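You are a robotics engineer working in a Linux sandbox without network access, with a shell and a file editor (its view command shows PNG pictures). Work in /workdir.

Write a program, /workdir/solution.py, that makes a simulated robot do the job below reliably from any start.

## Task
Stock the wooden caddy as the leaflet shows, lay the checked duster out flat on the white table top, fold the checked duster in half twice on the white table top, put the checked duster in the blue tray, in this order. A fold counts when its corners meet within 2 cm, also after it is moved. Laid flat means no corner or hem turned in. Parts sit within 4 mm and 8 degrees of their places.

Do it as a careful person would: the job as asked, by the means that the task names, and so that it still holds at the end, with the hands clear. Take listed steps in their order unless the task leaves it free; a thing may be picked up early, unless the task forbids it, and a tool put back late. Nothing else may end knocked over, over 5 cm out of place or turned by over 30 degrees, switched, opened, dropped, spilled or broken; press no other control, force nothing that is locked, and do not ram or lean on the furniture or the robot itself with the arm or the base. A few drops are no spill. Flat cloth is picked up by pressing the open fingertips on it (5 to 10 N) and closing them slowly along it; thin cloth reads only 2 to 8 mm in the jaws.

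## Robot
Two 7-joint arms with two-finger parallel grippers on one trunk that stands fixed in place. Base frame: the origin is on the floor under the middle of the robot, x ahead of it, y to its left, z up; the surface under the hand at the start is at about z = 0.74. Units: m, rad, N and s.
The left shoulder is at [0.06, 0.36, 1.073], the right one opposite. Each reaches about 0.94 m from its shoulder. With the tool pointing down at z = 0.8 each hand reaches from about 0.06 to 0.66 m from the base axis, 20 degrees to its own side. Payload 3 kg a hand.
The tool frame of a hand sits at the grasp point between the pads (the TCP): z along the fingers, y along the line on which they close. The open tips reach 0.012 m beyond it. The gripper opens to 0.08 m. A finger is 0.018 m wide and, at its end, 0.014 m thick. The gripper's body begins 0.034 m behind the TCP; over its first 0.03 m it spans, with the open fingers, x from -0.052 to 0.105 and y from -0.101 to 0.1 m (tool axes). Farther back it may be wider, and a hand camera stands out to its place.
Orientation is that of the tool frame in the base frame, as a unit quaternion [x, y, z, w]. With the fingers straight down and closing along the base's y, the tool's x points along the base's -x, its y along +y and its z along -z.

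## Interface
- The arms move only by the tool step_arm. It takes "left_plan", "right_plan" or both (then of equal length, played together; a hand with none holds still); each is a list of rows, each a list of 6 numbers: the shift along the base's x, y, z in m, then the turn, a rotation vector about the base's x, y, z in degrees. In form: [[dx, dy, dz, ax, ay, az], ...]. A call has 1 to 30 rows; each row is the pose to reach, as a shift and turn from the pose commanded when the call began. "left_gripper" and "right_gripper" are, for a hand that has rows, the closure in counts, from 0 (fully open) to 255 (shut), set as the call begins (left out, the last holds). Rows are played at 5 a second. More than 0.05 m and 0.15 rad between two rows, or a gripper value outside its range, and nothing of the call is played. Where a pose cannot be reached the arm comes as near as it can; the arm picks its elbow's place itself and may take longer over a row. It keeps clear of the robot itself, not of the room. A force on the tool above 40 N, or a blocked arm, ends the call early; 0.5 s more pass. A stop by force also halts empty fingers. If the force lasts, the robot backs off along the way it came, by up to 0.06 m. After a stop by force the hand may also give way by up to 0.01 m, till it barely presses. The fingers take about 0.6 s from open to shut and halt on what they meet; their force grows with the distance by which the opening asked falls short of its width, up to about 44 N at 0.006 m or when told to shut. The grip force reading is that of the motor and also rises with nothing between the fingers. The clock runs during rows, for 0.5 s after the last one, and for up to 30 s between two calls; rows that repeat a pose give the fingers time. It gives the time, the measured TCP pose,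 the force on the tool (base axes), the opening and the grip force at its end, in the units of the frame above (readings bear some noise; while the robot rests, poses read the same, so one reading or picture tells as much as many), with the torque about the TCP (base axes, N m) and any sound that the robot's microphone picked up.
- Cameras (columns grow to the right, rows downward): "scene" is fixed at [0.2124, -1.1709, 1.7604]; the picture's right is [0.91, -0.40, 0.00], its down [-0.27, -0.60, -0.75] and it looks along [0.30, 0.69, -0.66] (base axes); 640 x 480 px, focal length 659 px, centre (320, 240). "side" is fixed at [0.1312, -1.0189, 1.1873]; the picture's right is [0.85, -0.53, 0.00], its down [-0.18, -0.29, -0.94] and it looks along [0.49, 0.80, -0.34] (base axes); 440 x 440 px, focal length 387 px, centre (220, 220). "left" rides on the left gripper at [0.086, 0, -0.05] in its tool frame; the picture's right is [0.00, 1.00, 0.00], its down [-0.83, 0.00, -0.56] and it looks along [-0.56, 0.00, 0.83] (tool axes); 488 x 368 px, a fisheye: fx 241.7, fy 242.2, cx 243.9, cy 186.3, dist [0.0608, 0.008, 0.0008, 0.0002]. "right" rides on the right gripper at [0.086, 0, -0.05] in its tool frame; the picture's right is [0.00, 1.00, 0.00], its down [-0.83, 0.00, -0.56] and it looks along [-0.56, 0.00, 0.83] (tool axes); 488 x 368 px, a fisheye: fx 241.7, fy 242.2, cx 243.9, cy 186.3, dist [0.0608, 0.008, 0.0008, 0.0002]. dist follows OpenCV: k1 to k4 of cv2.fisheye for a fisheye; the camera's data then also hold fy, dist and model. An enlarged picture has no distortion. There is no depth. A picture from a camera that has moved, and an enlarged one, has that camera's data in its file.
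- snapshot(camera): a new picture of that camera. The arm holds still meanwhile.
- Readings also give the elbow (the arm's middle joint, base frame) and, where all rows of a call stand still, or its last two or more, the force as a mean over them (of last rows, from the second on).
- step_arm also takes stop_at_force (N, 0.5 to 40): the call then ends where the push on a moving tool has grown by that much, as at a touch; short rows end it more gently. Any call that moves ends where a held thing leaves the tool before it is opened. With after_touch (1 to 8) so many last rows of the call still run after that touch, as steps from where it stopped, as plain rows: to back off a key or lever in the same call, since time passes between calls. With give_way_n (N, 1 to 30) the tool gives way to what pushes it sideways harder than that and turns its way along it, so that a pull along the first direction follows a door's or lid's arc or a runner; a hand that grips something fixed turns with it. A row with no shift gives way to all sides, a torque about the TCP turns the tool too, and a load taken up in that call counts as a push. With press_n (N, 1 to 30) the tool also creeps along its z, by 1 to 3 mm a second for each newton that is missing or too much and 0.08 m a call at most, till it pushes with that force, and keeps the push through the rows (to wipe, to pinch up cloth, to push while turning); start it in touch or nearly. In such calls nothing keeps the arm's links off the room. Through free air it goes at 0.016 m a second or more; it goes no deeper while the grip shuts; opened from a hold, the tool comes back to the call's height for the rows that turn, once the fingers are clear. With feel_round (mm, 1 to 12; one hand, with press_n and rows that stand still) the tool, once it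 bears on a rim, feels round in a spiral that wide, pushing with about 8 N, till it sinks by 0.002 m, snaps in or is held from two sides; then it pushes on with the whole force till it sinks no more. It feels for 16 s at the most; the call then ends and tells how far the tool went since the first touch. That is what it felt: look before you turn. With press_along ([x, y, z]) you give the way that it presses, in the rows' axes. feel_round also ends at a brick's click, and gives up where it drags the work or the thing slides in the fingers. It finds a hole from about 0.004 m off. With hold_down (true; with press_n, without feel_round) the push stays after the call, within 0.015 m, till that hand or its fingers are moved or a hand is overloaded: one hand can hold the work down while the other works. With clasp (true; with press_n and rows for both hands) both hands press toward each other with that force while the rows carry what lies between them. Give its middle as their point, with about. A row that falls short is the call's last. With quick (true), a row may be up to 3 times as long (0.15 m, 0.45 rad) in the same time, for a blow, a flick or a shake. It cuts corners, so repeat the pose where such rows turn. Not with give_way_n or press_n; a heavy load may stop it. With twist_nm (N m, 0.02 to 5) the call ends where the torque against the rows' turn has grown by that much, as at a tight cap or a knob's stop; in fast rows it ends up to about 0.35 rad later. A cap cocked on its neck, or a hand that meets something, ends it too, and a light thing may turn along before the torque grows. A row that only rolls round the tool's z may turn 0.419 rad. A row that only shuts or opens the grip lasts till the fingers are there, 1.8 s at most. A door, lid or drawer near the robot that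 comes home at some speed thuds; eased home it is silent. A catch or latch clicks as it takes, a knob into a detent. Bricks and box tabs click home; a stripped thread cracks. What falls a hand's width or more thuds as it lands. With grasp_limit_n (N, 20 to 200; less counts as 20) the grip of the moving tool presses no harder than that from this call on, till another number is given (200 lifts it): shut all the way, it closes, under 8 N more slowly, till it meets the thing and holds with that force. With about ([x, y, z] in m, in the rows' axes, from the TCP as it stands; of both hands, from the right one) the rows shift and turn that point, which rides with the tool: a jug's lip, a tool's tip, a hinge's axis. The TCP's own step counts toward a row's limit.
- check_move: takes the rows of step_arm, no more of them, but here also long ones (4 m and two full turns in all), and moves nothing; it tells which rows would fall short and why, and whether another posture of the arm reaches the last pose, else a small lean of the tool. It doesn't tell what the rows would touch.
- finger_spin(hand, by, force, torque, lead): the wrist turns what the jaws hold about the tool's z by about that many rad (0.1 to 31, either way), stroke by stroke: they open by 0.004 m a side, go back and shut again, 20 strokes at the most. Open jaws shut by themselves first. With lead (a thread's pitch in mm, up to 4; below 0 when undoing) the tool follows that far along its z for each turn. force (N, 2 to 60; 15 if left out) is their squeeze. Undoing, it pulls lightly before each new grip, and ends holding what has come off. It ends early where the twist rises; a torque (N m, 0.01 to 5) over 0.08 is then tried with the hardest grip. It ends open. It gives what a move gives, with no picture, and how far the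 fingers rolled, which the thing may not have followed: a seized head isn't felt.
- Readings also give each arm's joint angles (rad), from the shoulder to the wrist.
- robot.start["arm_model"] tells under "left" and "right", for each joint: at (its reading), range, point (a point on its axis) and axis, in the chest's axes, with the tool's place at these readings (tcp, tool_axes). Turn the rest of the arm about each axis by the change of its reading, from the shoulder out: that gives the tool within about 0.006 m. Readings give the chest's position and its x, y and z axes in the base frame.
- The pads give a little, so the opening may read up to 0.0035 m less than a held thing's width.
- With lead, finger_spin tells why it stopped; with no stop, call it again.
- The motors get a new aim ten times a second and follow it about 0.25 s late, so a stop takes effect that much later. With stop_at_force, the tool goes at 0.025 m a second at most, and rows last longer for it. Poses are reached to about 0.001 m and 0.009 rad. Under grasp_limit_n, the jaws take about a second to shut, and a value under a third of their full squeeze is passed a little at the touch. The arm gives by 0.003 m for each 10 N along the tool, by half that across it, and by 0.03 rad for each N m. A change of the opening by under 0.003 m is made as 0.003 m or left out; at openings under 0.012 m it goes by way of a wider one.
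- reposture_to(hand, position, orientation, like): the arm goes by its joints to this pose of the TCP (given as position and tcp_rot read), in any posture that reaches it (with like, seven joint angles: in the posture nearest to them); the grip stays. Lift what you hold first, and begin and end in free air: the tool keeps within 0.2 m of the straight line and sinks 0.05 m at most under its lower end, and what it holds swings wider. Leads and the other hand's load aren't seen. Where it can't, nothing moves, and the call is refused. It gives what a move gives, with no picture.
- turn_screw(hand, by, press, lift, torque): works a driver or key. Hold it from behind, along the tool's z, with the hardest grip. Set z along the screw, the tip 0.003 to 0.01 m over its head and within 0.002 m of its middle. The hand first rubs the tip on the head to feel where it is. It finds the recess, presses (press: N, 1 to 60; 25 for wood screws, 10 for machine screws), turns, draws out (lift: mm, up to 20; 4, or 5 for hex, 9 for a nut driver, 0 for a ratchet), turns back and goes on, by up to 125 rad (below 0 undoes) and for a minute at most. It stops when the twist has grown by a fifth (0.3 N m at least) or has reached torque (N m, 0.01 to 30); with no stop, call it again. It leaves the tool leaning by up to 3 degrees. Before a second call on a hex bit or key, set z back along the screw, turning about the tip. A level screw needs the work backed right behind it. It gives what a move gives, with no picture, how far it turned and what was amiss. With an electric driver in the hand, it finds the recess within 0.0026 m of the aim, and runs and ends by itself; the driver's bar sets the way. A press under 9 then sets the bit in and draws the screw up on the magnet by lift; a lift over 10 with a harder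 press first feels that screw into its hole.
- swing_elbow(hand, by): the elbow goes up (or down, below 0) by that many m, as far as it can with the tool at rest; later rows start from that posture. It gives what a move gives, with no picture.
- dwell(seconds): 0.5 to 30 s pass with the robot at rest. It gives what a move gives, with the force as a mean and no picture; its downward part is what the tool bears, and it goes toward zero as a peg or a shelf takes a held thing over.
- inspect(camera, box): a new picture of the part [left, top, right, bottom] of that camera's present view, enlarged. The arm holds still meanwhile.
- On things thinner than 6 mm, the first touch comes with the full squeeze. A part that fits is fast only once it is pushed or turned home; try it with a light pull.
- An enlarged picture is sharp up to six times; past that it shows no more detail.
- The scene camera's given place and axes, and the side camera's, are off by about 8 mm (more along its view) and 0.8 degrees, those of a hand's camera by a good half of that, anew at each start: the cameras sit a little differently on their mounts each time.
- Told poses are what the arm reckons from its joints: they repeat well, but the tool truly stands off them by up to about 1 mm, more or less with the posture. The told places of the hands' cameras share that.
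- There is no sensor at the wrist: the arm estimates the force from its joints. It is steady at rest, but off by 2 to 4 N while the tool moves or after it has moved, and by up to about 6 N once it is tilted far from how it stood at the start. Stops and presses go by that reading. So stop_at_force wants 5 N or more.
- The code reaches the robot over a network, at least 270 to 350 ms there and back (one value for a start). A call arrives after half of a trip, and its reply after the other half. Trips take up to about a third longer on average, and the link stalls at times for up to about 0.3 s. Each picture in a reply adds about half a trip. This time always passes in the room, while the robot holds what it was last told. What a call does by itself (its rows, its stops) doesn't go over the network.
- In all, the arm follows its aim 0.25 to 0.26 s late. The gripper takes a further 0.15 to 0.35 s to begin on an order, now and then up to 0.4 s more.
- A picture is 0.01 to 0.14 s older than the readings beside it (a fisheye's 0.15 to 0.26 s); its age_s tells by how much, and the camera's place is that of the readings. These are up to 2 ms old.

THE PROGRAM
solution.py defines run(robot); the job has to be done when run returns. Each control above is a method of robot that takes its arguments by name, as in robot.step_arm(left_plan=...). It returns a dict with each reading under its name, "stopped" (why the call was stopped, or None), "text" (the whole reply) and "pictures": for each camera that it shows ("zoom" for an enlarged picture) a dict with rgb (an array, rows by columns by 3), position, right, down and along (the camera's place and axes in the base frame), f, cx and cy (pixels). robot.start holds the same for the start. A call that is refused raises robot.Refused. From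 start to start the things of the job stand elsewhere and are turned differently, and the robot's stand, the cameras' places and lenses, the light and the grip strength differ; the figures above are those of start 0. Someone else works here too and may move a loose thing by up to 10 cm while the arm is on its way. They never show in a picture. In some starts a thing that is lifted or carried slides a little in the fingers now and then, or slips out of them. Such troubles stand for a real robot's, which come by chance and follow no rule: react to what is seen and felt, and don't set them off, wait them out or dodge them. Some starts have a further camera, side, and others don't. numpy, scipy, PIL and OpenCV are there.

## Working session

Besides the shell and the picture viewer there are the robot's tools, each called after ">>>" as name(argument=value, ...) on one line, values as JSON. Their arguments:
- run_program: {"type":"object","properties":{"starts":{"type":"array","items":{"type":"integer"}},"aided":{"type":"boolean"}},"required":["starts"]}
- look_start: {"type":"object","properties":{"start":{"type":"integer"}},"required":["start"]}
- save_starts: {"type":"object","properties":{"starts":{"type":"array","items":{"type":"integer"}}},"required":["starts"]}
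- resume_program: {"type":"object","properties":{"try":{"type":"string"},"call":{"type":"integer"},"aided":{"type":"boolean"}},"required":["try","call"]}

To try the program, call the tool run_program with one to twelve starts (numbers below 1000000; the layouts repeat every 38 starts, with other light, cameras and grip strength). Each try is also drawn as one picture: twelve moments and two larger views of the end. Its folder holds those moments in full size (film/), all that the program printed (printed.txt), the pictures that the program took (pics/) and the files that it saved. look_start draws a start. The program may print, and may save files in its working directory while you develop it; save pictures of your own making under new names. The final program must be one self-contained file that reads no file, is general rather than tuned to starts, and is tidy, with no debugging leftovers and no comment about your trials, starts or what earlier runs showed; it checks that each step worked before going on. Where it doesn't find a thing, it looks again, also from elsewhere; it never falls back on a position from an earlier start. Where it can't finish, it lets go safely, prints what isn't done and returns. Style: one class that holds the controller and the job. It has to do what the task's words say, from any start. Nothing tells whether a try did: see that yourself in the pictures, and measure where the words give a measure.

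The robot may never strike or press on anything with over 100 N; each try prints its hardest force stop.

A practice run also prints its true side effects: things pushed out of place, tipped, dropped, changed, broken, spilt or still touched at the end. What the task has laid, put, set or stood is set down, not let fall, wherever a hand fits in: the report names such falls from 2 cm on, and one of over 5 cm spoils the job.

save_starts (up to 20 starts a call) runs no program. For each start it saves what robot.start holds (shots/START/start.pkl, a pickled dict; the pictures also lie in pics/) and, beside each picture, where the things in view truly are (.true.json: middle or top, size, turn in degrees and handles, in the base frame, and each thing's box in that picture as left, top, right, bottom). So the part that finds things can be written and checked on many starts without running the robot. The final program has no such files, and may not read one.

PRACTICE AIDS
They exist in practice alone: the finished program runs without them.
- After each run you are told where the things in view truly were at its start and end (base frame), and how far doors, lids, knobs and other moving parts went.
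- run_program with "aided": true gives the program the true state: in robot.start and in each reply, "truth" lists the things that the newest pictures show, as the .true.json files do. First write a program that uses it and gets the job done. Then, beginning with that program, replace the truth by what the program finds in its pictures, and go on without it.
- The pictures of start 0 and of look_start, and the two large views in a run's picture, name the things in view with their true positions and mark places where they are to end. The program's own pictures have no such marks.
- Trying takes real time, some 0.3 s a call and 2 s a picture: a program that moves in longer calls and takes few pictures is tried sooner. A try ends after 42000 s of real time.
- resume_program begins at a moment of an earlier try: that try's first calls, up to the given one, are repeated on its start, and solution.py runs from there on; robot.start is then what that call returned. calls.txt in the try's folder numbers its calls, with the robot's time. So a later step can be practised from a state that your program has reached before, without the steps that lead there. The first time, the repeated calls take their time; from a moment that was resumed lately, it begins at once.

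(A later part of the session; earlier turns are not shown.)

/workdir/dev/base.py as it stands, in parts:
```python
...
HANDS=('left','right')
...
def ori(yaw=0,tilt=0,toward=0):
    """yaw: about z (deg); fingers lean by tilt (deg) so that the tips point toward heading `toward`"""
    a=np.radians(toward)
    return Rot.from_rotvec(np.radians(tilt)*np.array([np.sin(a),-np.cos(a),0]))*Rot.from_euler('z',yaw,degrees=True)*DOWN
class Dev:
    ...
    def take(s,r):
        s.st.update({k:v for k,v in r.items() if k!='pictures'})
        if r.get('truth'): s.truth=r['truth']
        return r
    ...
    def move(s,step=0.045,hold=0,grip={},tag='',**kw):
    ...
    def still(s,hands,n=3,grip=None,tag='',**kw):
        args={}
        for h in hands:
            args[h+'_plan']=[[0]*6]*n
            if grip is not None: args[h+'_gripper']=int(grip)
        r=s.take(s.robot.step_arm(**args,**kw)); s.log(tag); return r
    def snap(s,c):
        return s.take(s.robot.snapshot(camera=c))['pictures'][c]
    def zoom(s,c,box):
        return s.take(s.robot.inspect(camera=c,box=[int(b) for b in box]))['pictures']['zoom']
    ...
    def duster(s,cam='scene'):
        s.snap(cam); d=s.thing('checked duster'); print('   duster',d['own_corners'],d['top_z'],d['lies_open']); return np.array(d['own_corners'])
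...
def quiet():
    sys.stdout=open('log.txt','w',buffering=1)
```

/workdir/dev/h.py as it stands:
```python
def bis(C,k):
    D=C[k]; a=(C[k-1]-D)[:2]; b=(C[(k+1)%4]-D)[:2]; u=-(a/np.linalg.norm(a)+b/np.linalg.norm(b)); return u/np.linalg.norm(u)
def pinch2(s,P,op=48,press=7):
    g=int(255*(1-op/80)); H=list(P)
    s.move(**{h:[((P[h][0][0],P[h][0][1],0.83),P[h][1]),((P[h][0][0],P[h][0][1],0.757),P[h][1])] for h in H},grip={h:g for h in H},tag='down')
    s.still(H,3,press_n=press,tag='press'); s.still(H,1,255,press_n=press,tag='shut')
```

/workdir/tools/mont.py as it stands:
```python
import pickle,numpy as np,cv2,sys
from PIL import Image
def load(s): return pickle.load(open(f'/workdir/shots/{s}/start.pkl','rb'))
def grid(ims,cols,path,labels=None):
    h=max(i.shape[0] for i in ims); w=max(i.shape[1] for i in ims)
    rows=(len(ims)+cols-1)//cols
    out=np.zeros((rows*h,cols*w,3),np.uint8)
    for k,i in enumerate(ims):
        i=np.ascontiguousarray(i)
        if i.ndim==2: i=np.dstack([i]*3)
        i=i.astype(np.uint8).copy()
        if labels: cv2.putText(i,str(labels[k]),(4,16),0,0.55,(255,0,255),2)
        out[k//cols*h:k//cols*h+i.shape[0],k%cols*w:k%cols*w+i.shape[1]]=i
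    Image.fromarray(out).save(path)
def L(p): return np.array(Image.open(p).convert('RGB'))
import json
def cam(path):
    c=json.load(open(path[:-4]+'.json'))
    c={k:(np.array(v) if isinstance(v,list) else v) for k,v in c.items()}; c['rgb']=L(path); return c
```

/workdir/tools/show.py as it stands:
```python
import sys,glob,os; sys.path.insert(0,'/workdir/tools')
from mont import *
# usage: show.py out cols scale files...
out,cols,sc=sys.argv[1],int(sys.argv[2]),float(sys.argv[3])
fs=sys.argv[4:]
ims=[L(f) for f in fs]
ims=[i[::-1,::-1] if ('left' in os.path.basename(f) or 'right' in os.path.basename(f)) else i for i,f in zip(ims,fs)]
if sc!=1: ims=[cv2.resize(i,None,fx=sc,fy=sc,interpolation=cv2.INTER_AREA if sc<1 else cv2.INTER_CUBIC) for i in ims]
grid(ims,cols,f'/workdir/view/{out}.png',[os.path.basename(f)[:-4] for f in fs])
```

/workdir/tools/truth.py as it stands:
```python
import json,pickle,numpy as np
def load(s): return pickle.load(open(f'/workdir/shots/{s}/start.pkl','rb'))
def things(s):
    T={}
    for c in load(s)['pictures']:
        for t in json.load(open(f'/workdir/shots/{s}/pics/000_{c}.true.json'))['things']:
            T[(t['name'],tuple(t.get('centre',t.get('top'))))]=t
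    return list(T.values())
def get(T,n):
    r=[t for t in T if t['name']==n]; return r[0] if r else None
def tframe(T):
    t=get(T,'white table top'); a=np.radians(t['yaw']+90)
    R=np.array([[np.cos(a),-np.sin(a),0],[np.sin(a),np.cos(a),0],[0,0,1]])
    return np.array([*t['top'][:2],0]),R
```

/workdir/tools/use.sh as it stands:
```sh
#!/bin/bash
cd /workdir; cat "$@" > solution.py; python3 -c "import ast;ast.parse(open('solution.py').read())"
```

View /workdir/view/a.png

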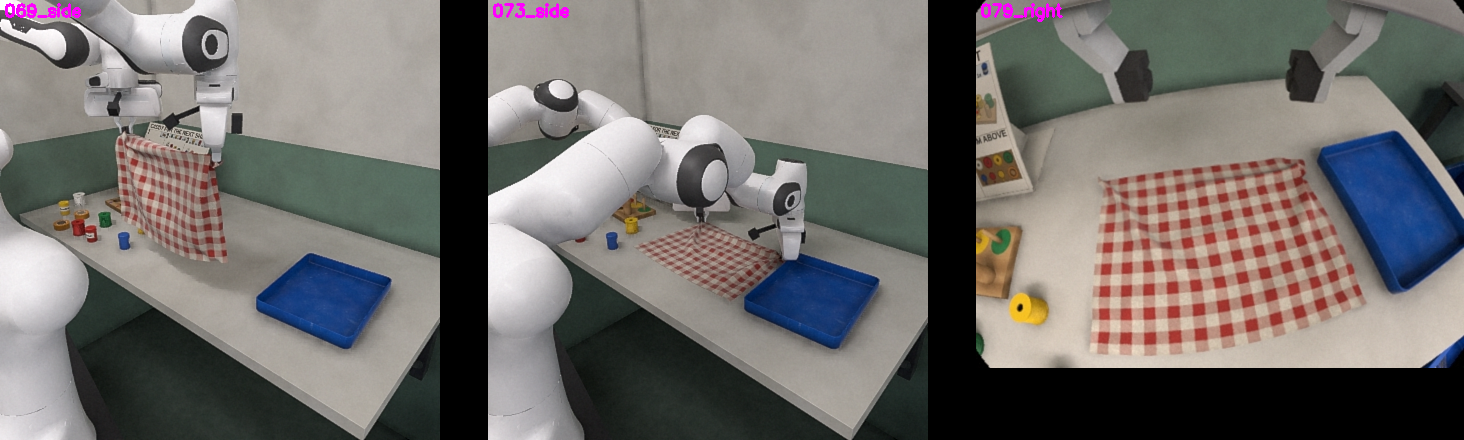

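```bash
cd /workdir && cat >> dev/h.py <<'E'
def both(s,*ps,**kw): return s.move(left=[p['left'] for p in ps],right=[p['right'] for p in ps],**kw)
def overview(s,x=0.62,y=0.0):
    s.move(left=[((0.5,0.35,1.05),ori())],right=[((x,y,1.05),ori())]); C=s.duster(); s.snap('right'); return C
E
cat > dev/e10.py <<'E'
def run(robot):
    quiet(); s=Dev(robot); s.take(robot.dwell(seconds=0.5))
    C=s.duster()
    e=(C[3]-C[0])[:2]; e/=np.linalg.norm(e); n=np.array([e[1],-e[0]]); a=np.degrees(np.arctan2(n[1],n[0]))
    s.move(right=((0.7,-0.15,1.0),None))
    P={'left':(C[2,:2]-0.012*(n+e),ori(a)),'right':(C[1,:2]-0.012*(n-e),ori(a))}
    def at(d,z,k=0,sh=0): return {h:((*(P[h][0]+d*n+sh*e+k*e*(1 if h=='left' else -1)),z),P[h][1]) for h in P}
    both(s,at(0,0.82),at(0,0.757),grip={'left':255,'right':255}); s.still(HANDS,3,press_n=4,tag='press')
    both(s,at(0.02,0.757,0.012,0.012),step=0.005,press_n=4,tag='wipe'); s.duster()
    both(s,at(0.02,0.85,0.012,0.012))
    C=overview(s)
    e=(C[3]-C[0])[:2]; e/=np.linalg.norm(e); n=np.array([e[1],-e[0]]); a=np.degrees(np.arctan2(n[1],n[0]))
    s.move(right=((0.57,-0.2,1.0),None))
    P={'left':(C[3,:2]+0.03*n-0.03*e,ori(a-90)),'right':(C[0,:2]+0.03*n+0.03*e,ori(a+90))}
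    pinch2(s,P); s.zoom('left',[84,48,404,368])
    W=0.5*((C[2]-C[3])[:2]@n+(C[1]-C[0])[:2]@n); print('W',W)
    L=W-0.06-0.02
    both(s,*[at(L/2*(1-np.cos(t)),0.757+0.085*np.sin(t)+0.01*t/np.pi,-0.002) for t in np.linspace(0,np.pi,9)[1:]],step=0.03,tag='over')
    s.duster(); s.zoom('left',[84,48,404,368]); s.snap('side')
    s.still(HANDS,1,130); s.zoom('left',[84,48,404,368]);s.duster()
    both(s,at(L+0.02,0.87)); s.zoom('left',[84,48,404,368])
    overview(s,0.68)
E
tools/use.sh dev/base.py dev/h.py dev/e10.py; tail -1 runs/013_start34/calls.txt
cat > tools/layouts.py <<'E'
import sys; sys.path.insert(0,'/workdir/tools')
from truth import *; from mont import grid; import cv2
def rect(c,size,yaw):
    a=np.radians(yaw); u=np.array([np.cos(a),np.sin(a)]); v=np.array([-u[1],u[0]])
    return np.array([np.array(c[:2])+i*u*size[0]/2+j*v*size[1]/2 for i,j in ((1,1),(1,-1),(-1,-1),(-1,1))])
S=130
def px(P): P=np.array(P); return np.round(np.stack([(1.0-P[...,1])*S,(1.25-P[...,0])*S],-1)).astype(np.int32)
def draw(s):
    T=things(s); im=np.full((int(1.3*S),2*S,3),90,np.uint8)
    t=get(T,'white table top'); cv2.fillPoly(im,[px(rect(t['top'],t['size'],t['yaw']))],(230,230,230))
    for n,c in (('wooden caddy',(170,120,40)),('blue tray',(0,60,220)),('caddy leaflet',(150,150,110))):
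        t=get(T,n)
        if t: cv2.fillPoly(im,[px(rect(t['centre'],t['size'],t['yaw']))],c)
    for y in (.36,-.36): cv2.circle(im,tuple(px([.06,y]).tolist()),int(.8*S),(0,160,0)); cv2.circle(im,tuple(px([.06,y]).tolist()),3,(0,0,0),-1)
    d=get(T,'checked duster')
    if d: cv2.circle(im,tuple(px(d['centre'][:2]).tolist()),5,(220,0,0),-1)
    return im
if __name__=='__main__': grid([draw(s) for s in range(38)],7,'/workdir/view/b.png',list(range(38)))
E
python3 tools/layouts.py
```

```text
60 107.2 s snapshot
```

>>> resume_program(try="013_start34", call=60, aided=true)

```text
start 34: the program ran to its end; ended at 157 s after 28 calls; force stops 0; side effects: none; picture: runs/014_start34/film.png
truly, at the start (base frame, m): wooden caddy middle [0.583, 0.498, 0.78], turned -84.0 degrees; white sleeving spool middle [0.422, 0.678, 0.762], turned 2.0 degrees; red sleeving spool middle [0.338, 0.407, 0.762], turned 130.0 degrees; yellow sleeving spool middle [0.523, 0.293, 0.762], turned 134.0 degrees; green sleeving spool middle [0.435, 0.422, 0.762], turned 30.0 degrees; blue terminal pot middle [0.426, 0.219, 0.764], turned 130.0 degrees; red terminal pot middle [0.356, 0.329, 0.764], turned -94.0 degrees; yellow terminal pot middle [0.347, 0.612, 0.764], turned -7.0 degrees; amber tape roll middle [0.303, 0.492, 0.749], turned 161.0 degrees; amber tape roll middle [0.389, 0.544, 0.749], turned -90.0 degrees; amber tape roll middle [0.62, 0.704, 0.749], turned -160.0 degrees; checked duster middle [0.631, 0.011, 0.766], its own corners [[0.51, 0.058, 0.741], [0.594, 0.01, 0.741], [0.739, -0.057, 0.741], [0.566, -0.049, 0.743]], 21% lying open; white table top top [0.691, 0.121, 0.74], turned -77.0 degrees; tray top [0.722, -0.334, 0.744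], turned -72.0 degrees
truly, at the end (base frame, m): wooden caddy middle [0.583, 0.498, 0.78], turned -84.0 degrees; white sleeving spool middle [0.422, 0.678, 0.762], turned 2.0 degrees; red sleeving spool middle [0.338, 0.407, 0.762], turned 130.0 degrees; yellow sleeving spool middle [0.523, 0.293, 0.762], turned 134.0 degrees; green sleeving spool middle [0.435, 0.422, 0.762], turned 30.0 degrees; blue terminal pot middle [0.424, 0.219, 0.764], turned 130.0 degrees; red terminal pot middle [0.356, 0.329, 0.764], turned -94.0 degrees; yellow terminal pot middle [0.347, 0.612, 0.764], turned -7.0 degrees; amber tape roll middle [0.303, 0.492, 0.749], turned 161.0 degrees; amber tape roll middle [0.389, 0.544, 0.749], turned -90.0 degrees; amber tape roll middle [0.62, 0.704, 0.749], turned -160.0 degrees; checked duster middle [0.737, 0.037, 0.744], its own corners [[0.793, -0.163, 0.746], [0.846, -0.153, 0.745], [0.778, 0.257, 0.746], [0.72, 0.243, 0.744]], 49% lying open; white table top top [0.691, 0.121, 0.74], turned -77.0 degrees; tray top [0.722, -0.339, 0.744], turned -73.0 degrees
```

View /workdir/view/b.png

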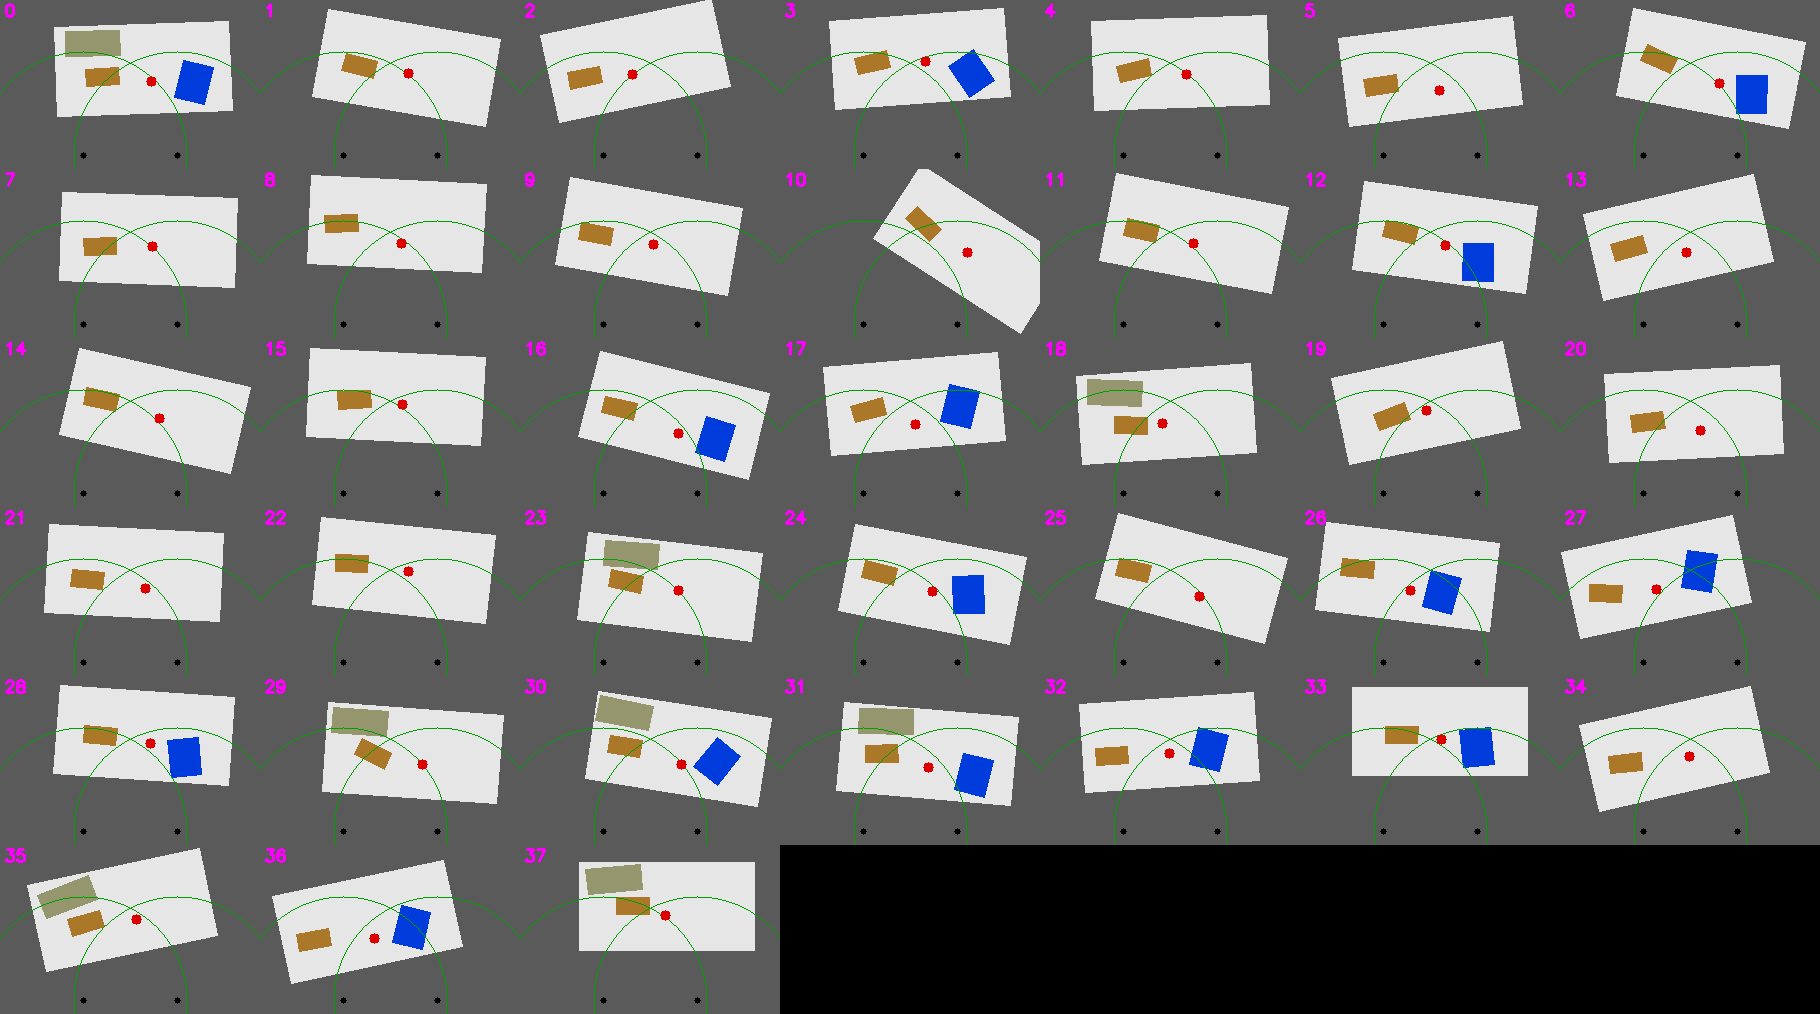

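```bash
cd /workdir && cut -c1-170 runs/014_start34/log.txt; python3 tools/show.py a 4 0.85 $(ls runs/014_start34/pics/*.png | tail -11 | grep -v scene)
```

```text
   duster [[0.547, -0.223, 0.744], [0.823, -0.165, 0.741], [0.78, 0.234, 0.752], [0.478, 0.186, 0.743]] 0.76 0.92
 111.7/    2  l p[0.501, 0.349, 1.051] f[-0.4, 0.5, 0.2] w0.0608 r p[0.699, -0.148, 1.0] f[0.4, -0.8, -1.0] w0.0616 None
 115.5/    6  l p[0.769, 0.221, 0.757] f[1.3, 0.8, 0.1] w0.0 r p[0.81, -0.156, 0.757] f[-0.2, -1.4, -0.1] w0.0 None
 117.0/    9 press l p[0.769, 0.221, 0.754] f[1.8, 0.8, 3.0] w0.0 r p[0.81, -0.156, 0.754] f[-0.2, -1.7, 1.8] w0.0 None
 119.2/   13 wipe l p[0.786, 0.246, 0.754] f[-0.4, -0.1, 3.7] w0.0 r p[0.829, -0.152, 0.754] f[0.9, -0.2, 3.1] w0.0 None
   duster [[0.557, -0.203, 0.744], [0.843, -0.155, 0.741], [0.794, 0.262, 0.741], [0.486, 0.203, 0.743]] 0.756 0.96
 121.1/   17  l p[0.786, 0.248, 0.849] f[0.5, 0.2, 0.9] w0.0 r p[0.828, -0.152, 0.846] f[0.6, -0.3, -1.6] w0.0 None
 124.6/   18  l p[0.501, 0.35, 1.05] f[-0.9, 0.8, 1.3] w0.0 r p[0.621, -0.001, 1.049] f[0.5, -1.2, -1.0] w0.0 None
   duster [[0.557, -0.203, 0.744], [0.845, -0.154, 0.742], [0.794, 0.259, 0.745], [0.486, 0.203, 0.743]] 0.757 0.96
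 128.3/   21  l p[0.501, 0.349, 1.049] f[-0.2, 1.3, 2.2] w0.0 r p[0.57, -0.197, 1.001] f[1.6, -1.9, -1.6] w0.0 None
 132.9/   24 down l p[0.519, 0.18, 0.757] f[-0.9, 1.0, 0.7] w0.0484 r p[0.58, -0.17, 0.757] f[0.8, -1.8, -1.4] w0.0484 None
 134.4/   27 press l p[0.519, 0.18, 0.754] f[-1.2, 1.7, 6.5] w0.0484 r p[0.581, -0.169, 0.754] f[-0.6, -1.5, 7.8] w0.0484 None
 140.3/   40 shut l p[0.52, 0.18, 0.754] f[-0.7, 0.1, 6.5] w0.0027 r p[0.581, -0.169, 0.754] f[0.5, -2.0, 6.7] w0.0027 None
W 0.30258900327159755
 145.0/   53 over l p[0.74, 0.215, 0.764] f[0.1, 0.8, 1.9] w0.0027 r p[0.799, -0.129, 0.764] f[1.8, -1.1, -0.4] w0.0027 None
   duster [[0.792, -0.162, 0.745], [0.846, -0.153, 0.745], [0.777, 0.257, 0.746], [0.72, 0.24, 0.745]] 0.769 0.49
 148.1/   61  l p[0.74, 0.215, 0.765] f[0.1, 0.7, 1.7] w0.0386 r p[0.798, -0.129, 0.764] f[1.8, -1.1, -0.4] w0.0398 None
   duster [[0.793, -0.163, 0.746], [0.846, -0.153, 0.745], [0.778, 0.257, 0.746], [0.72, 0.243, 0.744]] 0.769 0.49
 151.4/   64  l p[0.76, 0.221, 0.87] f[0.9, 1.5, 0.2] w0.0386 r p[0.822, -0.126, 0.869] f[1.4, -1.6, -0.1] w0.0398 None
 156.1/   67  l p[0.5, 0.349, 1.05] f[1.0, 1.6, 0.1] w0.0386 r p[0.68, -0.0, 1.051] f[0.5, -2.6, -1.2] w0.0398 None
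   duster [[0.793, -0.163, 0.746], [0.846, -0.153, 0.745], [0.778, 0.257, 0.746], [0.72, 0.243, 0.744]] 0.769 0.49
```

View /workdir/view/a.png

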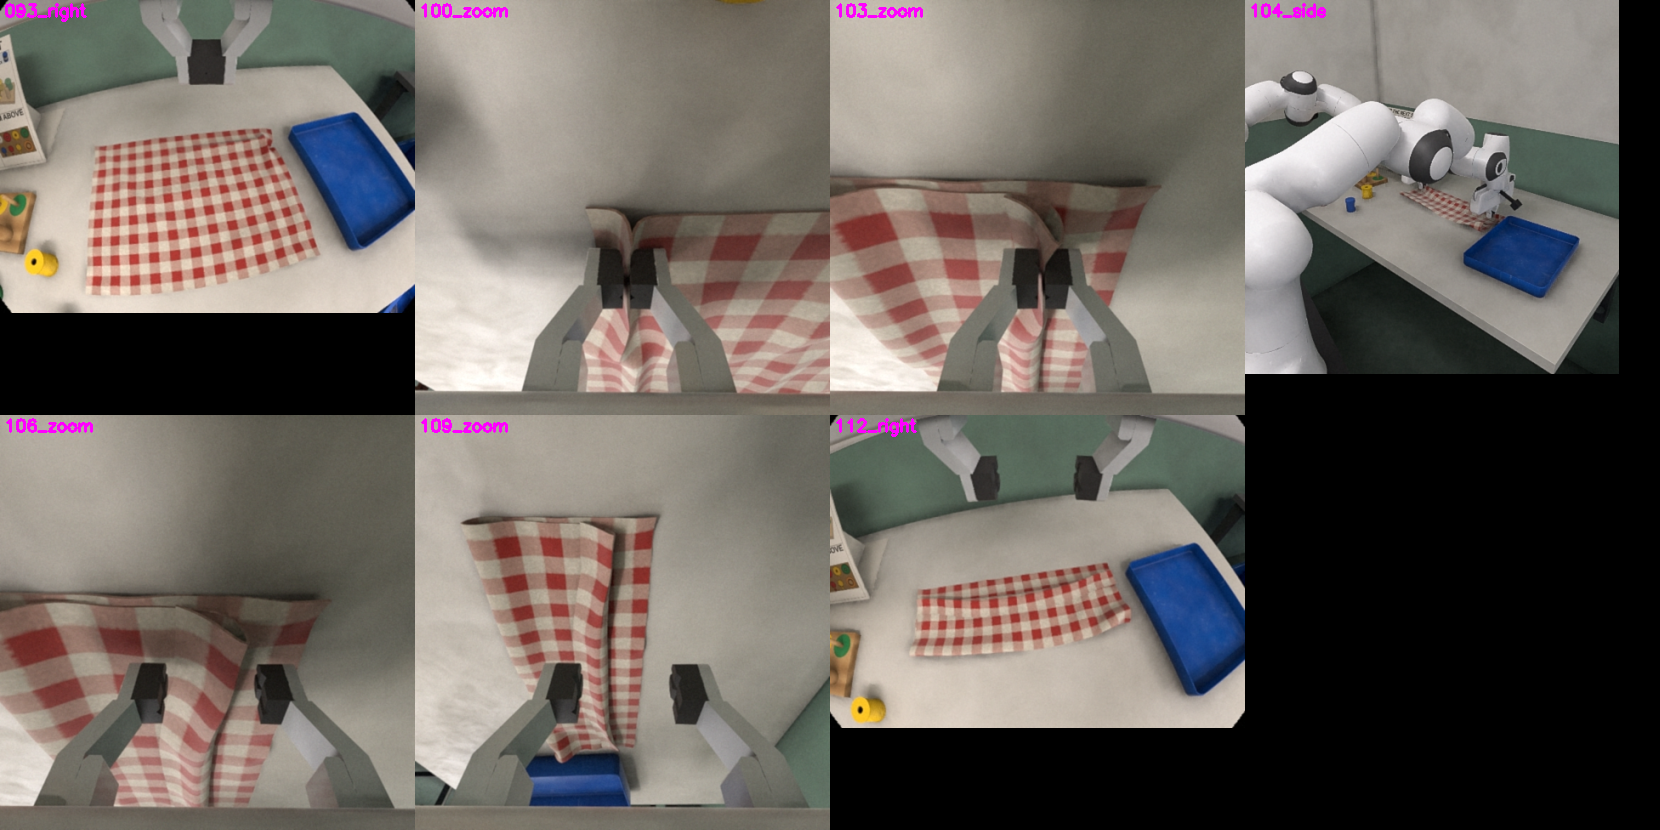

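```bash
cd /workdir && sed -n 61,75p runs/014_start34/calls.txt; cat > dev/e11.py <<'E'
def run(robot):
    quiet(); s=Dev(robot); s.take(robot.dwell(seconds=0.5))
    C=s.duster()
    e=(C[3]+C[2]-C[0]-C[1])[:2]; e/=np.linalg.norm(e); n=np.array([e[1],-e[0]]); a=np.degrees(np.arctan2(n[1],n[0]))
    s.move(right=((0.65,-0.2,1.0),None))
    P={'left':((C[3,:2]+C[2,:2])/2-0.02*e,ori(a-90)),'right':((C[0,:2]+C[1,:2])/2+0.005*n+0.02*e,ori(a+90))}
    def at(d,z,k=0,sh=0): return {h:((*(P[h][0]+d*n+sh*e+k*e*(1 if h=='left' else -1)),z),P[h][1]) for h in P}
    pinch2(s,P); s.zoom('left',[84,48,404,368])
    both(s,at(0,0.92),step=0.03,hold=1); s.duster(); s.snap('side')
    both(s,at(-0.02,0.87),at(-0.09,0.80),at(-0.16,0.762),step=0.02,tag='lay')
    s.duster(); s.zoom('left',[84,48,404,368])
    s.still(HANDS,1,130); s.zoom('left',[84,48,404,368])
    both(s,at(-0.18,0.87))
    C=overview(s,0.6)
    e=(C[3]+C[2]-C[0]-C[1])[:2]; e/=np.linalg.norm(e); n=np.array([e[1],-e[0]]); a=np.degrees(np.arctan2(n[1],n[0]))
    P={'right':(C[:,:2].mean(0)-0.065*n,ori(a))}
    pinch2(s,P,op=55); s.zoom('right',[84,48,404,368])
    s.move(**at(0,0.98),step=0.03,hold=1); s.duster(); s.snap('side')
    s.move(right=[at(0,z,0,sh)['right'] for z,sh in ((0.92,0.02),(0.81,0.12),(0.765,0.2))],left=[((0.45,0.45,1.05),None)]*3,step=0.02)
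    s.duster(); s.zoom('right',[84,48,404,368]); s.still(['right'],1,130)
    s.move(right=[at(0,0.87,0,0.22)['right'],at(0,0.92,0,0.1)['right']]); s.duster(); s.snap('right')
E
tools/use.sh dev/base.py dev/h.py dev/e11.py
```

```text
61 108.8 s dwell
62 109.1 s snapshot
63 111.7 s step_arm
64 115.5 s step_arm
65 117.0 s step_arm
66 119.2 s step_arm
67 119.5 s snapshot
68 121.1 s step_arm
69 124.6 s step_arm
70 125.0 s snapshot
71 125.5 s snapshot
72 128.3 s step_arm
73 132.9 s step_arm
74 134.4 s step_arm
75 140.3 s step_arm
```

>>> resume_program(try="014_start34", call=71, aided=true)

```text
start 34: the program ran to its end; ended at 177 s after 33 calls; force stops 0; side effects: none; picture: runs/015_start34/film.png
truly, at the start (base frame, m): wooden caddy middle [0.583, 0.498, 0.78], turned -84.0 degrees; white sleeving spool middle [0.422, 0.678, 0.762], turned 2.0 degrees; red sleeving spool middle [0.338, 0.407, 0.762], turned 130.0 degrees; yellow sleeving spool middle [0.523, 0.293, 0.762], turned 134.0 degrees; green sleeving spool middle [0.435, 0.422, 0.762], turned 30.0 degrees; blue terminal pot middle [0.426, 0.219, 0.764], turned 130.0 degrees; red terminal pot middle [0.356, 0.329, 0.764], turned -94.0 degrees; yellow terminal pot middle [0.347, 0.612, 0.764], turned -7.0 degrees; amber tape roll middle [0.303, 0.492, 0.749], turned 161.0 degrees; amber tape roll middle [0.389, 0.544, 0.749], turned -90.0 degrees; amber tape roll middle [0.62, 0.704, 0.749], turned -160.0 degrees; checked duster middle [0.631, 0.011, 0.766], its own corners [[0.51, 0.058, 0.741], [0.594, 0.01, 0.741], [0.739, -0.057, 0.741], [0.566, -0.049, 0.743]], 21% lying open; white table top top [0.691, 0.121, 0.74], turned -77.0 degrees; tray top [0.722, -0.334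, 0.744], turned -72.0 degrees
truly, at the end (base frame, m): wooden caddy middle [0.583, 0.498, 0.78], turned -84.0 degrees; white sleeving spool middle [0.422, 0.678, 0.762], turned 2.0 degrees; red sleeving spool middle [0.338, 0.407, 0.762], turned 130.0 degrees; yellow sleeving spool middle [0.523, 0.293, 0.762], turned 134.0 degrees; green sleeving spool middle [0.435, 0.422, 0.762], turned 30.0 degrees; blue terminal pot middle [0.424, 0.219, 0.764], turned 130.0 degrees; red terminal pot middle [0.356, 0.329, 0.764], turned -94.0 degrees; yellow terminal pot middle [0.347, 0.612, 0.764], turned -7.0 degrees; amber tape roll middle [0.303, 0.492, 0.749], turned 161.0 degrees; amber tape roll middle [0.389, 0.544, 0.749], turned -90.0 degrees; amber tape roll middle [0.62, 0.704, 0.749], turned -160.0 degrees; checked duster middle [0.569, 0.028, 0.76], its own corners [[0.627, -0.006, 0.743], [0.634, -0.045, 0.745], [0.652, 0.067, 0.742], [0.638, -0.004, 0.75]], 20% lying open; white table top top [0.691, 0.121, 0.74], turned -77.0 degrees; tray top [0.722, -0.339, 0.744], turned -73.0 degrees
```

```bash
cd /workdir && cut -c1-170 runs/015_start34/log.txt; python3 tools/show.py a 5 0.75 $(ls runs/015_start34/pics/*.png | tail -15 | grep -v scene)
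```

```text
   duster [[0.557, -0.203, 0.744], [0.845, -0.154, 0.742], [0.794, 0.259, 0.745], [0.486, 0.203, 0.743]] 0.757 0.96
 130.2/    3  l p[0.501, 0.349, 1.049] f[-0.4, 1.0, 0.6] w0.0 r p[0.648, -0.198, 1.0] f[1.4, 1.1, 1.4] w0.0 None
 135.0/    6 down l p[0.643, 0.213, 0.758] f[-0.9, 1.3, 1.4] w0.0484 r p[0.704, -0.158, 0.757] f[0.6, -2.7, -0.2] w0.0484 None
 136.4/    9 press l p[0.643, 0.212, 0.754] f[-1.3, 1.2, 4.6] w0.0484 r p[0.704, -0.158, 0.754] f[-0.4, -1.0, 6.7] w0.0484 None
 142.3/   21 shut l p[0.643, 0.213, 0.754] f[0.4, 0.3, 6.8] w0.0027 r p[0.705, -0.158, 0.754] f[2.6, 0.1, 6.9] w0.0031 None
 145.1/   28  l p[0.642, 0.211, 0.918] f[0.4, 0.7, 1.4] w0.0027 r p[0.702, -0.158, 0.915] f[1.4, -0.8, -0.7] w0.0027 None
   duster [[0.709, -0.186, 0.782], [0.725, -0.172, 0.767], [0.64, 0.232, 0.762], [0.622, 0.219, 0.764]] 0.92 0.13
 149.4/   40 lay l p[0.485, 0.188, 0.762] f[-0.7, 0.6, 1.4] w0.0027 r p[0.545, -0.182, 0.762] f[1.4, -1.2, -1.5] w0.0027 None
   duster [[0.662, -0.201, 0.742], [0.685, -0.184, 0.745], [0.617, 0.223, 0.743], [0.596, 0.191, 0.741]] 0.765 0.49
 152.0/   47  l p[0.485, 0.188, 0.763] f[-1.0, 1.1, 1.1] w0.0398 r p[0.545, -0.182, 0.762] f[1.4, -1.7, -1.7] w0.0386 None
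 154.1/   51  l p[0.464, 0.185, 0.869] f[-1.1, 1.6, 0.1] w0.0398 r p[0.525, -0.184, 0.87] f[-0.1, -0.6, 0.5] w0.0386 None
 157.5/   52  l p[0.501, 0.35, 1.05] f[1.0, 0.3, 1.3] w0.0398 r p[0.6, -0.001, 1.051] f[3.2, -1.3, -0.3] w0.0386 None
   duster [[0.662, -0.202, 0.742], [0.686, -0.184, 0.745], [0.617, 0.222, 0.744], [0.595, 0.191, 0.741]] 0.763 0.51
 160.8/   55 down l p[0.501, 0.35, 1.05] f[1.1, 0.5, 1.9] w0.0398 r p[0.576, -0.004, 0.756] f[1.9, -2.1, -2.2] w0.055 None
 162.3/   58 press l p[0.5, 0.35, 1.051] f[1.2, 0.5, 1.6] w0.0398 r p[0.576, -0.003, 0.754] f[-0.5, -1.5, 8.9] w0.055 None
 165.0/   65 shut l p[0.501, 0.35, 1.051] f[1.4, 0.3, 1.7] w0.0398 r p[0.577, -0.003, 0.754] f[0.0, -2.6, 7.0] w0.0035 None
 168.2/   74  l p[0.501, 0.35, 1.05] f[1.6, 0.6, 1.9] w0.0398 r p[0.574, -0.005, 0.976] f[-0.4, 0.5, -2.8] w0.0031 None
   duster [[0.632, -0.014, 0.768], [0.651, -0.023, 0.791], [0.634, 0.058, 0.788], [0.636, -0.018, 0.776]] 0.985 0.08
 170.5/   81  l p[0.493, 0.366, 1.05] f[2.2, 0.5, -0.3] w0.0398 r p[0.574, -0.002, 0.967] f[0.3, -1.8, -2.9] w0.0031 stopped in row 3 (left hand): the arm was blocked (fo
   duster [[0.631, -0.011, 0.76], [0.649, -0.026, 0.783], [0.636, 0.063, 0.78], [0.635, -0.016, 0.767]] 0.977 0.08
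 173.0/   88  l p[0.492, 0.365, 1.05] f[2.2, 0.4, -0.4] w0.0398 r p[0.574, -0.002, 0.968] f[1.3, -0.7, -2.1] w0.039 None
 175.4/   90  l p[0.493, 0.365, 1.05] f[-0.1, 1.3, 1.0] w0.0398 r p[0.541, 0.204, 0.874] f[1.2, -0.8, -0.5] w0.039 stopped in row 8 (left hand): the arm was blocked; the 
   duster [[0.627, -0.006, 0.743], [0.634, -0.045, 0.745], [0.652, 0.067, 0.742], [0.638, -0.004, 0.75]] 0.794 0.2
```

View /workdir/view/a.png

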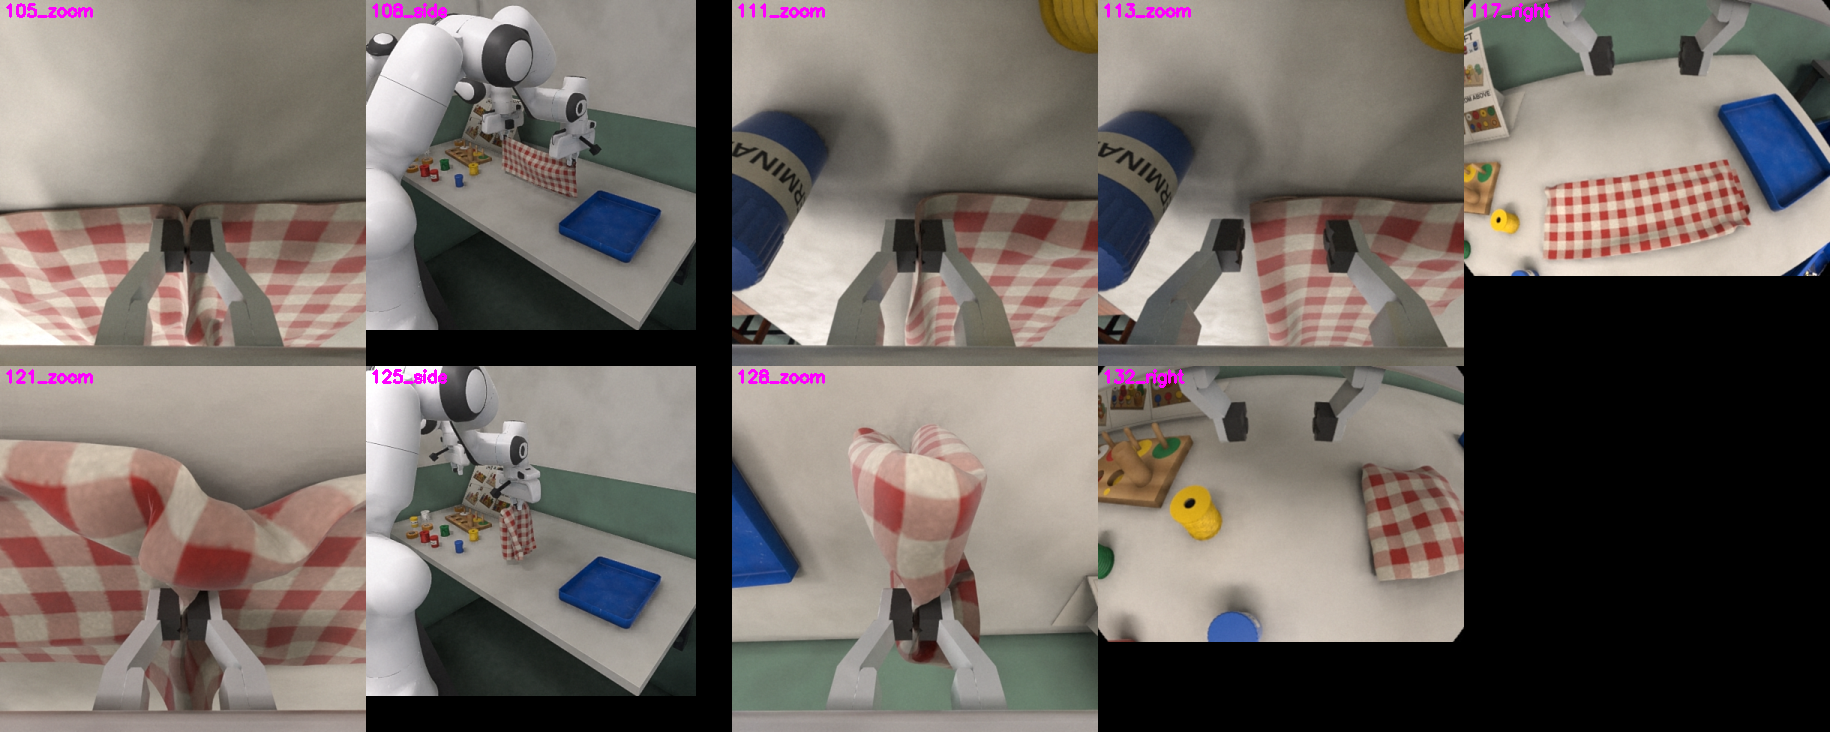

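```bash
cd /workdir && grep blocked runs/015_start34/log.txt | cut -c110-500; python3 tools/show.py a 3 0.8 $(ls runs/015_start34/pics/*scene.png | tail -3)
```

```text
w0.0031 stopped in row 3 (left hand): the arm was blocked (forearm on something outside); the commanded pose is now the measured one
0.039 stopped in row 8 (left hand): the arm was blocked; the commanded pose is now the measured one
```

View /workdir/view/a.png

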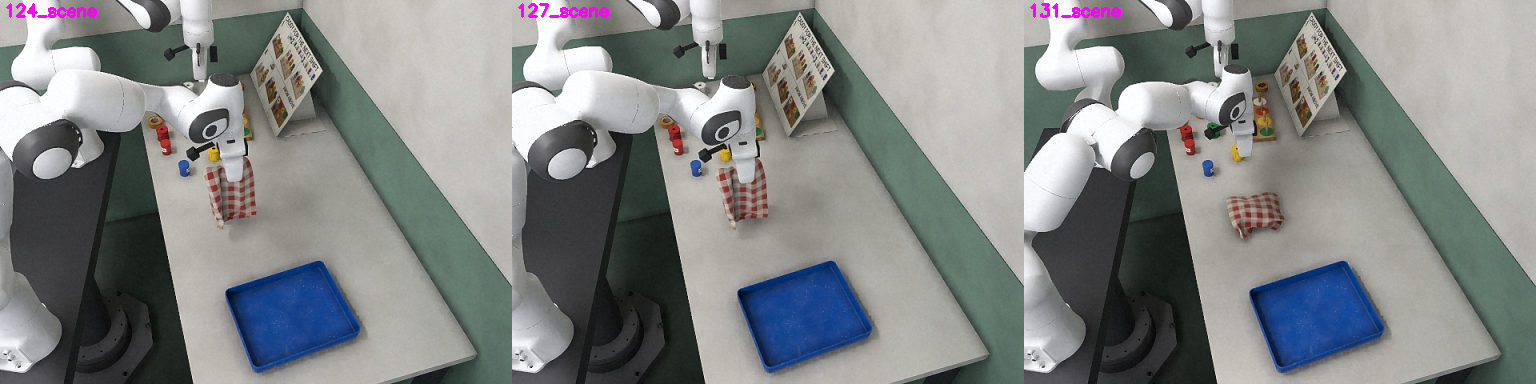

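```bash
cd /workdir && cat >> dev/h.py <<'E'
def spread(C): return max(np.linalg.norm(a-b) for a in C for b in C)
def rep(s,h,p,R,like):
    t=s.st['t']; r=s.take(s.robot.reposture_to(hand=h,position=[float(v) for v in p],orientation=[float(v) for v in R.as_quat()],like=[float(v) for v in like]))
    print('rep',h,round(s.st['t']-t,1),s.st[h+'_joint angles'],s.st[h+'_position'],r['stopped'])
E
cat > dev/e12.py <<'E'
def run(robot):
    quiet(); s=Dev(robot); s.take(robot.dwell(seconds=0.5))
    print(s.st['left_joint angles'],s.st['right_joint angles'])
    rep(s,'left',(0.55,0.25,0.95),ori(-80),[-0.2,0.1,0,2.2,0,0.9,1.2]); rep(s,'right',(0.65,-0.2,0.95),ori(80),[0.2,0.3,0,2.0,0,0.9,-1.2])
    C=s.duster()
    e=(C[3]+C[2]-C[0]-C[1])[:2]; e/=np.linalg.norm(e); n=np.array([e[1],-e[0]]); a=np.degrees(np.arctan2(n[1],n[0]))
    P={'left':((C[3,:2]+C[2,:2])/2-0.015*e,ori(a-90)),'right':((C[0,:2]+C[1,:2])/2+0.011*n+0.015*e,ori(a+90))}
    def at(d,z,k=0,sh=0): return {h:((*(P[h][0]+d*n+sh*e+k*e*(1 if h=='left' else -1)),z),P[h][1]) for h in P}
    pinch2(s,P)
    both(s,at(0,0.92),at(0.08,0.93),step=0.03,hold=1); s.duster(); s.snap('side')
    both(s,at(0.08,0.895),at(-0.01,0.86),at(-0.09,0.80),at(-0.16,0.762),step=0.02,tag='lay')
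    s.duster()
    s.still(HANDS,1,130)
    both(s,at(-0.18,0.87))
    rep(s,'left',(0.5,0.4,1.0),ori(0),[0,-0.2,0,2.4,0,0.9,0]); rep(s,'right',(0.6,0,0.98),ori(0),[0.6,0.3,0,2.0,0,0.9,0.6])
    C=s.duster(); s.snap('right')
    e=(C[3]+C[2]-C[0]-C[1])[:2]; e/=np.linalg.norm(e); n=np.array([e[1],-e[0]]); a=np.degrees(np.arctan2(n[1],n[0]))
    P={'right':(C[:,:2].mean(0)-0.07*n,ori(a))}
    pinch2(s,P,op=55,press=10); s.zoom('right',[84,48,404,368])
    s.move(**at(0,0.98),step=0.03,hold=1); s.duster(); s.snap('side')
    R=ori(90)
    s.move(right=[((0.75,0,0.98),R)],hold=2);s.duster(); s.snap('side')
    s.move(right=[((0.75,0,0.955),R),((0.65,0,0.90),R),((0.54,0,0.81),R),((0.47,0,0.765),R)],step=0.02)
    s.duster(); s.zoom('right',[84,48,404,368]); s.still(['right'],1,130)
    s.move(right=[((0.45,0,0.85),R),((0.6,0,0.88),ori(0))]); C=s.duster(); s.snap('right'); print('spread',spread(C))
E
tools/use.sh dev/base.py dev/h.py dev/e12.py
```

```text
(no output)
```

>>> resume_program(try="014_start34", call=71, aided=true)

```text
start 34: the program ran to its end; ended at 196 s after 35 calls; force stops 0; side effects: none; picture: runs/016_start34/film.png
truly, at the start (base frame, m): wooden caddy middle [0.583, 0.498, 0.78], turned -84.0 degrees; white sleeving spool middle [0.422, 0.678, 0.762], turned 2.0 degrees; red sleeving spool middle [0.338, 0.407, 0.762], turned 130.0 degrees; yellow sleeving spool middle [0.523, 0.293, 0.762], turned 134.0 degrees; green sleeving spool middle [0.435, 0.422, 0.762], turned 30.0 degrees; blue terminal pot middle [0.426, 0.219, 0.764], turned 130.0 degrees; red terminal pot middle [0.356, 0.329, 0.764], turned -94.0 degrees; yellow terminal pot middle [0.347, 0.612, 0.764], turned -7.0 degrees; amber tape roll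 middle [0.303, 0.492, 0.749], turned 161.0 degrees; amber tape roll middle [0.389, 0.544, 0.749], turned -90.0 degrees; amber tape roll middle [0.62, 0.704, 0.749], turned -160.0 degrees; checked duster middle [0.631, 0.011, 0.766], its own corners [[0.51, 0.058, 0.741], [0.594, 0.01, 0.741], [0.739, -0.057, 0.741], [0.566, -0.049, 0.743]], 21% lying open; white table top top [0.691, 0.121, 0.74], turned -77.0 degrees; tray top [0.722, -0.334, 0.744], turned -72.0 degrees
truly, at the end (base frame, m): wooden caddy middle [0.583, 0.498, 0.78], turned -84.0 degrees; white sleeving spool middle [0.422, 0.678, 0.762], turned 2.0 degrees; red sleeving spool middle [0.338, 0.407, 0.762], turned 130.0 degrees; yellow sleeving spool middle [0.523, 0.293, 0.762], turned 134.0 degrees; green sleeving spool middle [0.435, 0.422, 0.762], turned 30.0 degrees; blue terminal pot middle [0.424, 0.219, 0.764], turned 130.0 degrees; red terminal pot middle [0.356, 0.329, 0.764], turned -94.0 degrees; yellow terminal pot middle [0.347, 0.612, 0.764], turned -7.0 degrees; amber tape roll middle [0.303, 0.492, 0.749], turned 161.0 degrees; amber tape roll middle [0.389, 0.544, 0.749], turned -90.0 degrees; amber tape roll middle [0.62, 0.704, 0.749], turned -160.0 degrees; checked duster middle [0.552, -0.005, 0.746], its own corners [[0.678, 0.064, 0.743], [0.668, 0.018, 0.746], [0.633, 0.076, 0.741], [0.645, 0.064, 0.741]], 27% lying open; white table top top [0.691, 0.121, 0.74], turned -77.0 degrees; tray top [0.722, -0.339, 0.744], turned -73.0 degrees; blue tray middle [0.722, -0.339, 0.757], turned -73.0 degrees; caddy leaflet middle [0.807, 0.61, 0.873], turned -80.0 degrees
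```

```bash
cd /workdir && cut -c1-170 runs/016_start34/log.txt | grep -v "down l\|press l\|  l p"; python3 tools/show.py a 3 1 $(ls runs/016_start34/pics/*.png | grep -v scene| tail -6 )
```

```text
[1.34, -0.831, -1.15, 2.391, -0.785, 1.279, 0.639] [0.473, 0.382, 0.117, 1.607, -0.056, 1.155, 0.606]
rep left 6.5 [-1.244, 1.063, 1.621, 2.265, -1.136, 1.292, -0.426] [0.5506, 0.2498, 0.9498] None
rep right 4.1 [0.227, 0.325, 0.04, 1.962, -0.012, 0.855, -1.122] [0.6499, -0.2002, 0.9498] None
   duster [[0.557, -0.203, 0.744], [0.845, -0.154, 0.742], [0.794, 0.259, 0.745], [0.486, 0.203, 0.743]] 0.757 0.96
 148.3/   27 shut l p[0.642, 0.216, 0.754] f[-0.1, 0.2, 7.2] w0.0023 r p[0.711, -0.161, 0.754] f[0.1, -2.4, 6.4] w0.0027 None
   duster [[0.793, -0.165, 0.769], [0.816, -0.158, 0.778], [0.727, 0.247, 0.772], [0.71, 0.241, 0.774]] 0.929 0.11
 156.3/   50 lay l p[0.483, 0.193, 0.762] f[0.8, 0.6, 0.6] w0.0023 r p[0.551, -0.185, 0.763] f[1.7, 0.6, -1.1] w0.0027 None
   duster [[0.689, -0.178, 0.742], [0.69, -0.176, 0.746], [0.619, 0.234, 0.744], [0.613, 0.233, 0.741]] 0.765 0.49
rep left 3.6 [-0.096, -0.22, 0.007, 2.515, -0.003, 0.85, -0.086] [0.4997, 0.3999, 0.9999] None
rep right 3.6 [0.621, 0.391, -0.038, 1.773, 0.021, 0.981, 0.574] [0.6, -0.0002, 0.9804] None
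   duster [[0.689, -0.178, 0.743], [0.69, -0.176, 0.746], [0.619, 0.235, 0.744], [0.613, 0.233, 0.741]] 0.755 0.5
 174.4/   73 shut l p[0.5, 0.4, 1.0] f[0.6, -0.6, 0.6] w0.0394 r p[0.585, 0.019, 0.754] f[1.8, -0.8, 10.5] w0.0047 None
   duster [[0.637, 0.025, 0.748], [0.602, 0.013, 0.767], [0.654, 0.038, 0.782], [0.642, 0.032, 0.777]] 0.976 0.08
   duster [[0.757, 0.056, 0.753], [0.75, 0.012, 0.772], [0.745, 0.074, 0.787], [0.751, 0.062, 0.782]] 0.981 0.07
   duster [[0.678, 0.064, 0.744], [0.668, 0.018, 0.746], [0.633, 0.076, 0.741], [0.645, 0.064, 0.741]] 0.797 0.25
   duster [[0.678, 0.064, 0.743], [0.668, 0.018, 0.746], [0.633, 0.076, 0.741], [0.645, 0.064, 0.741]] 0.795 0.27
spread 0.06792643079096679
```

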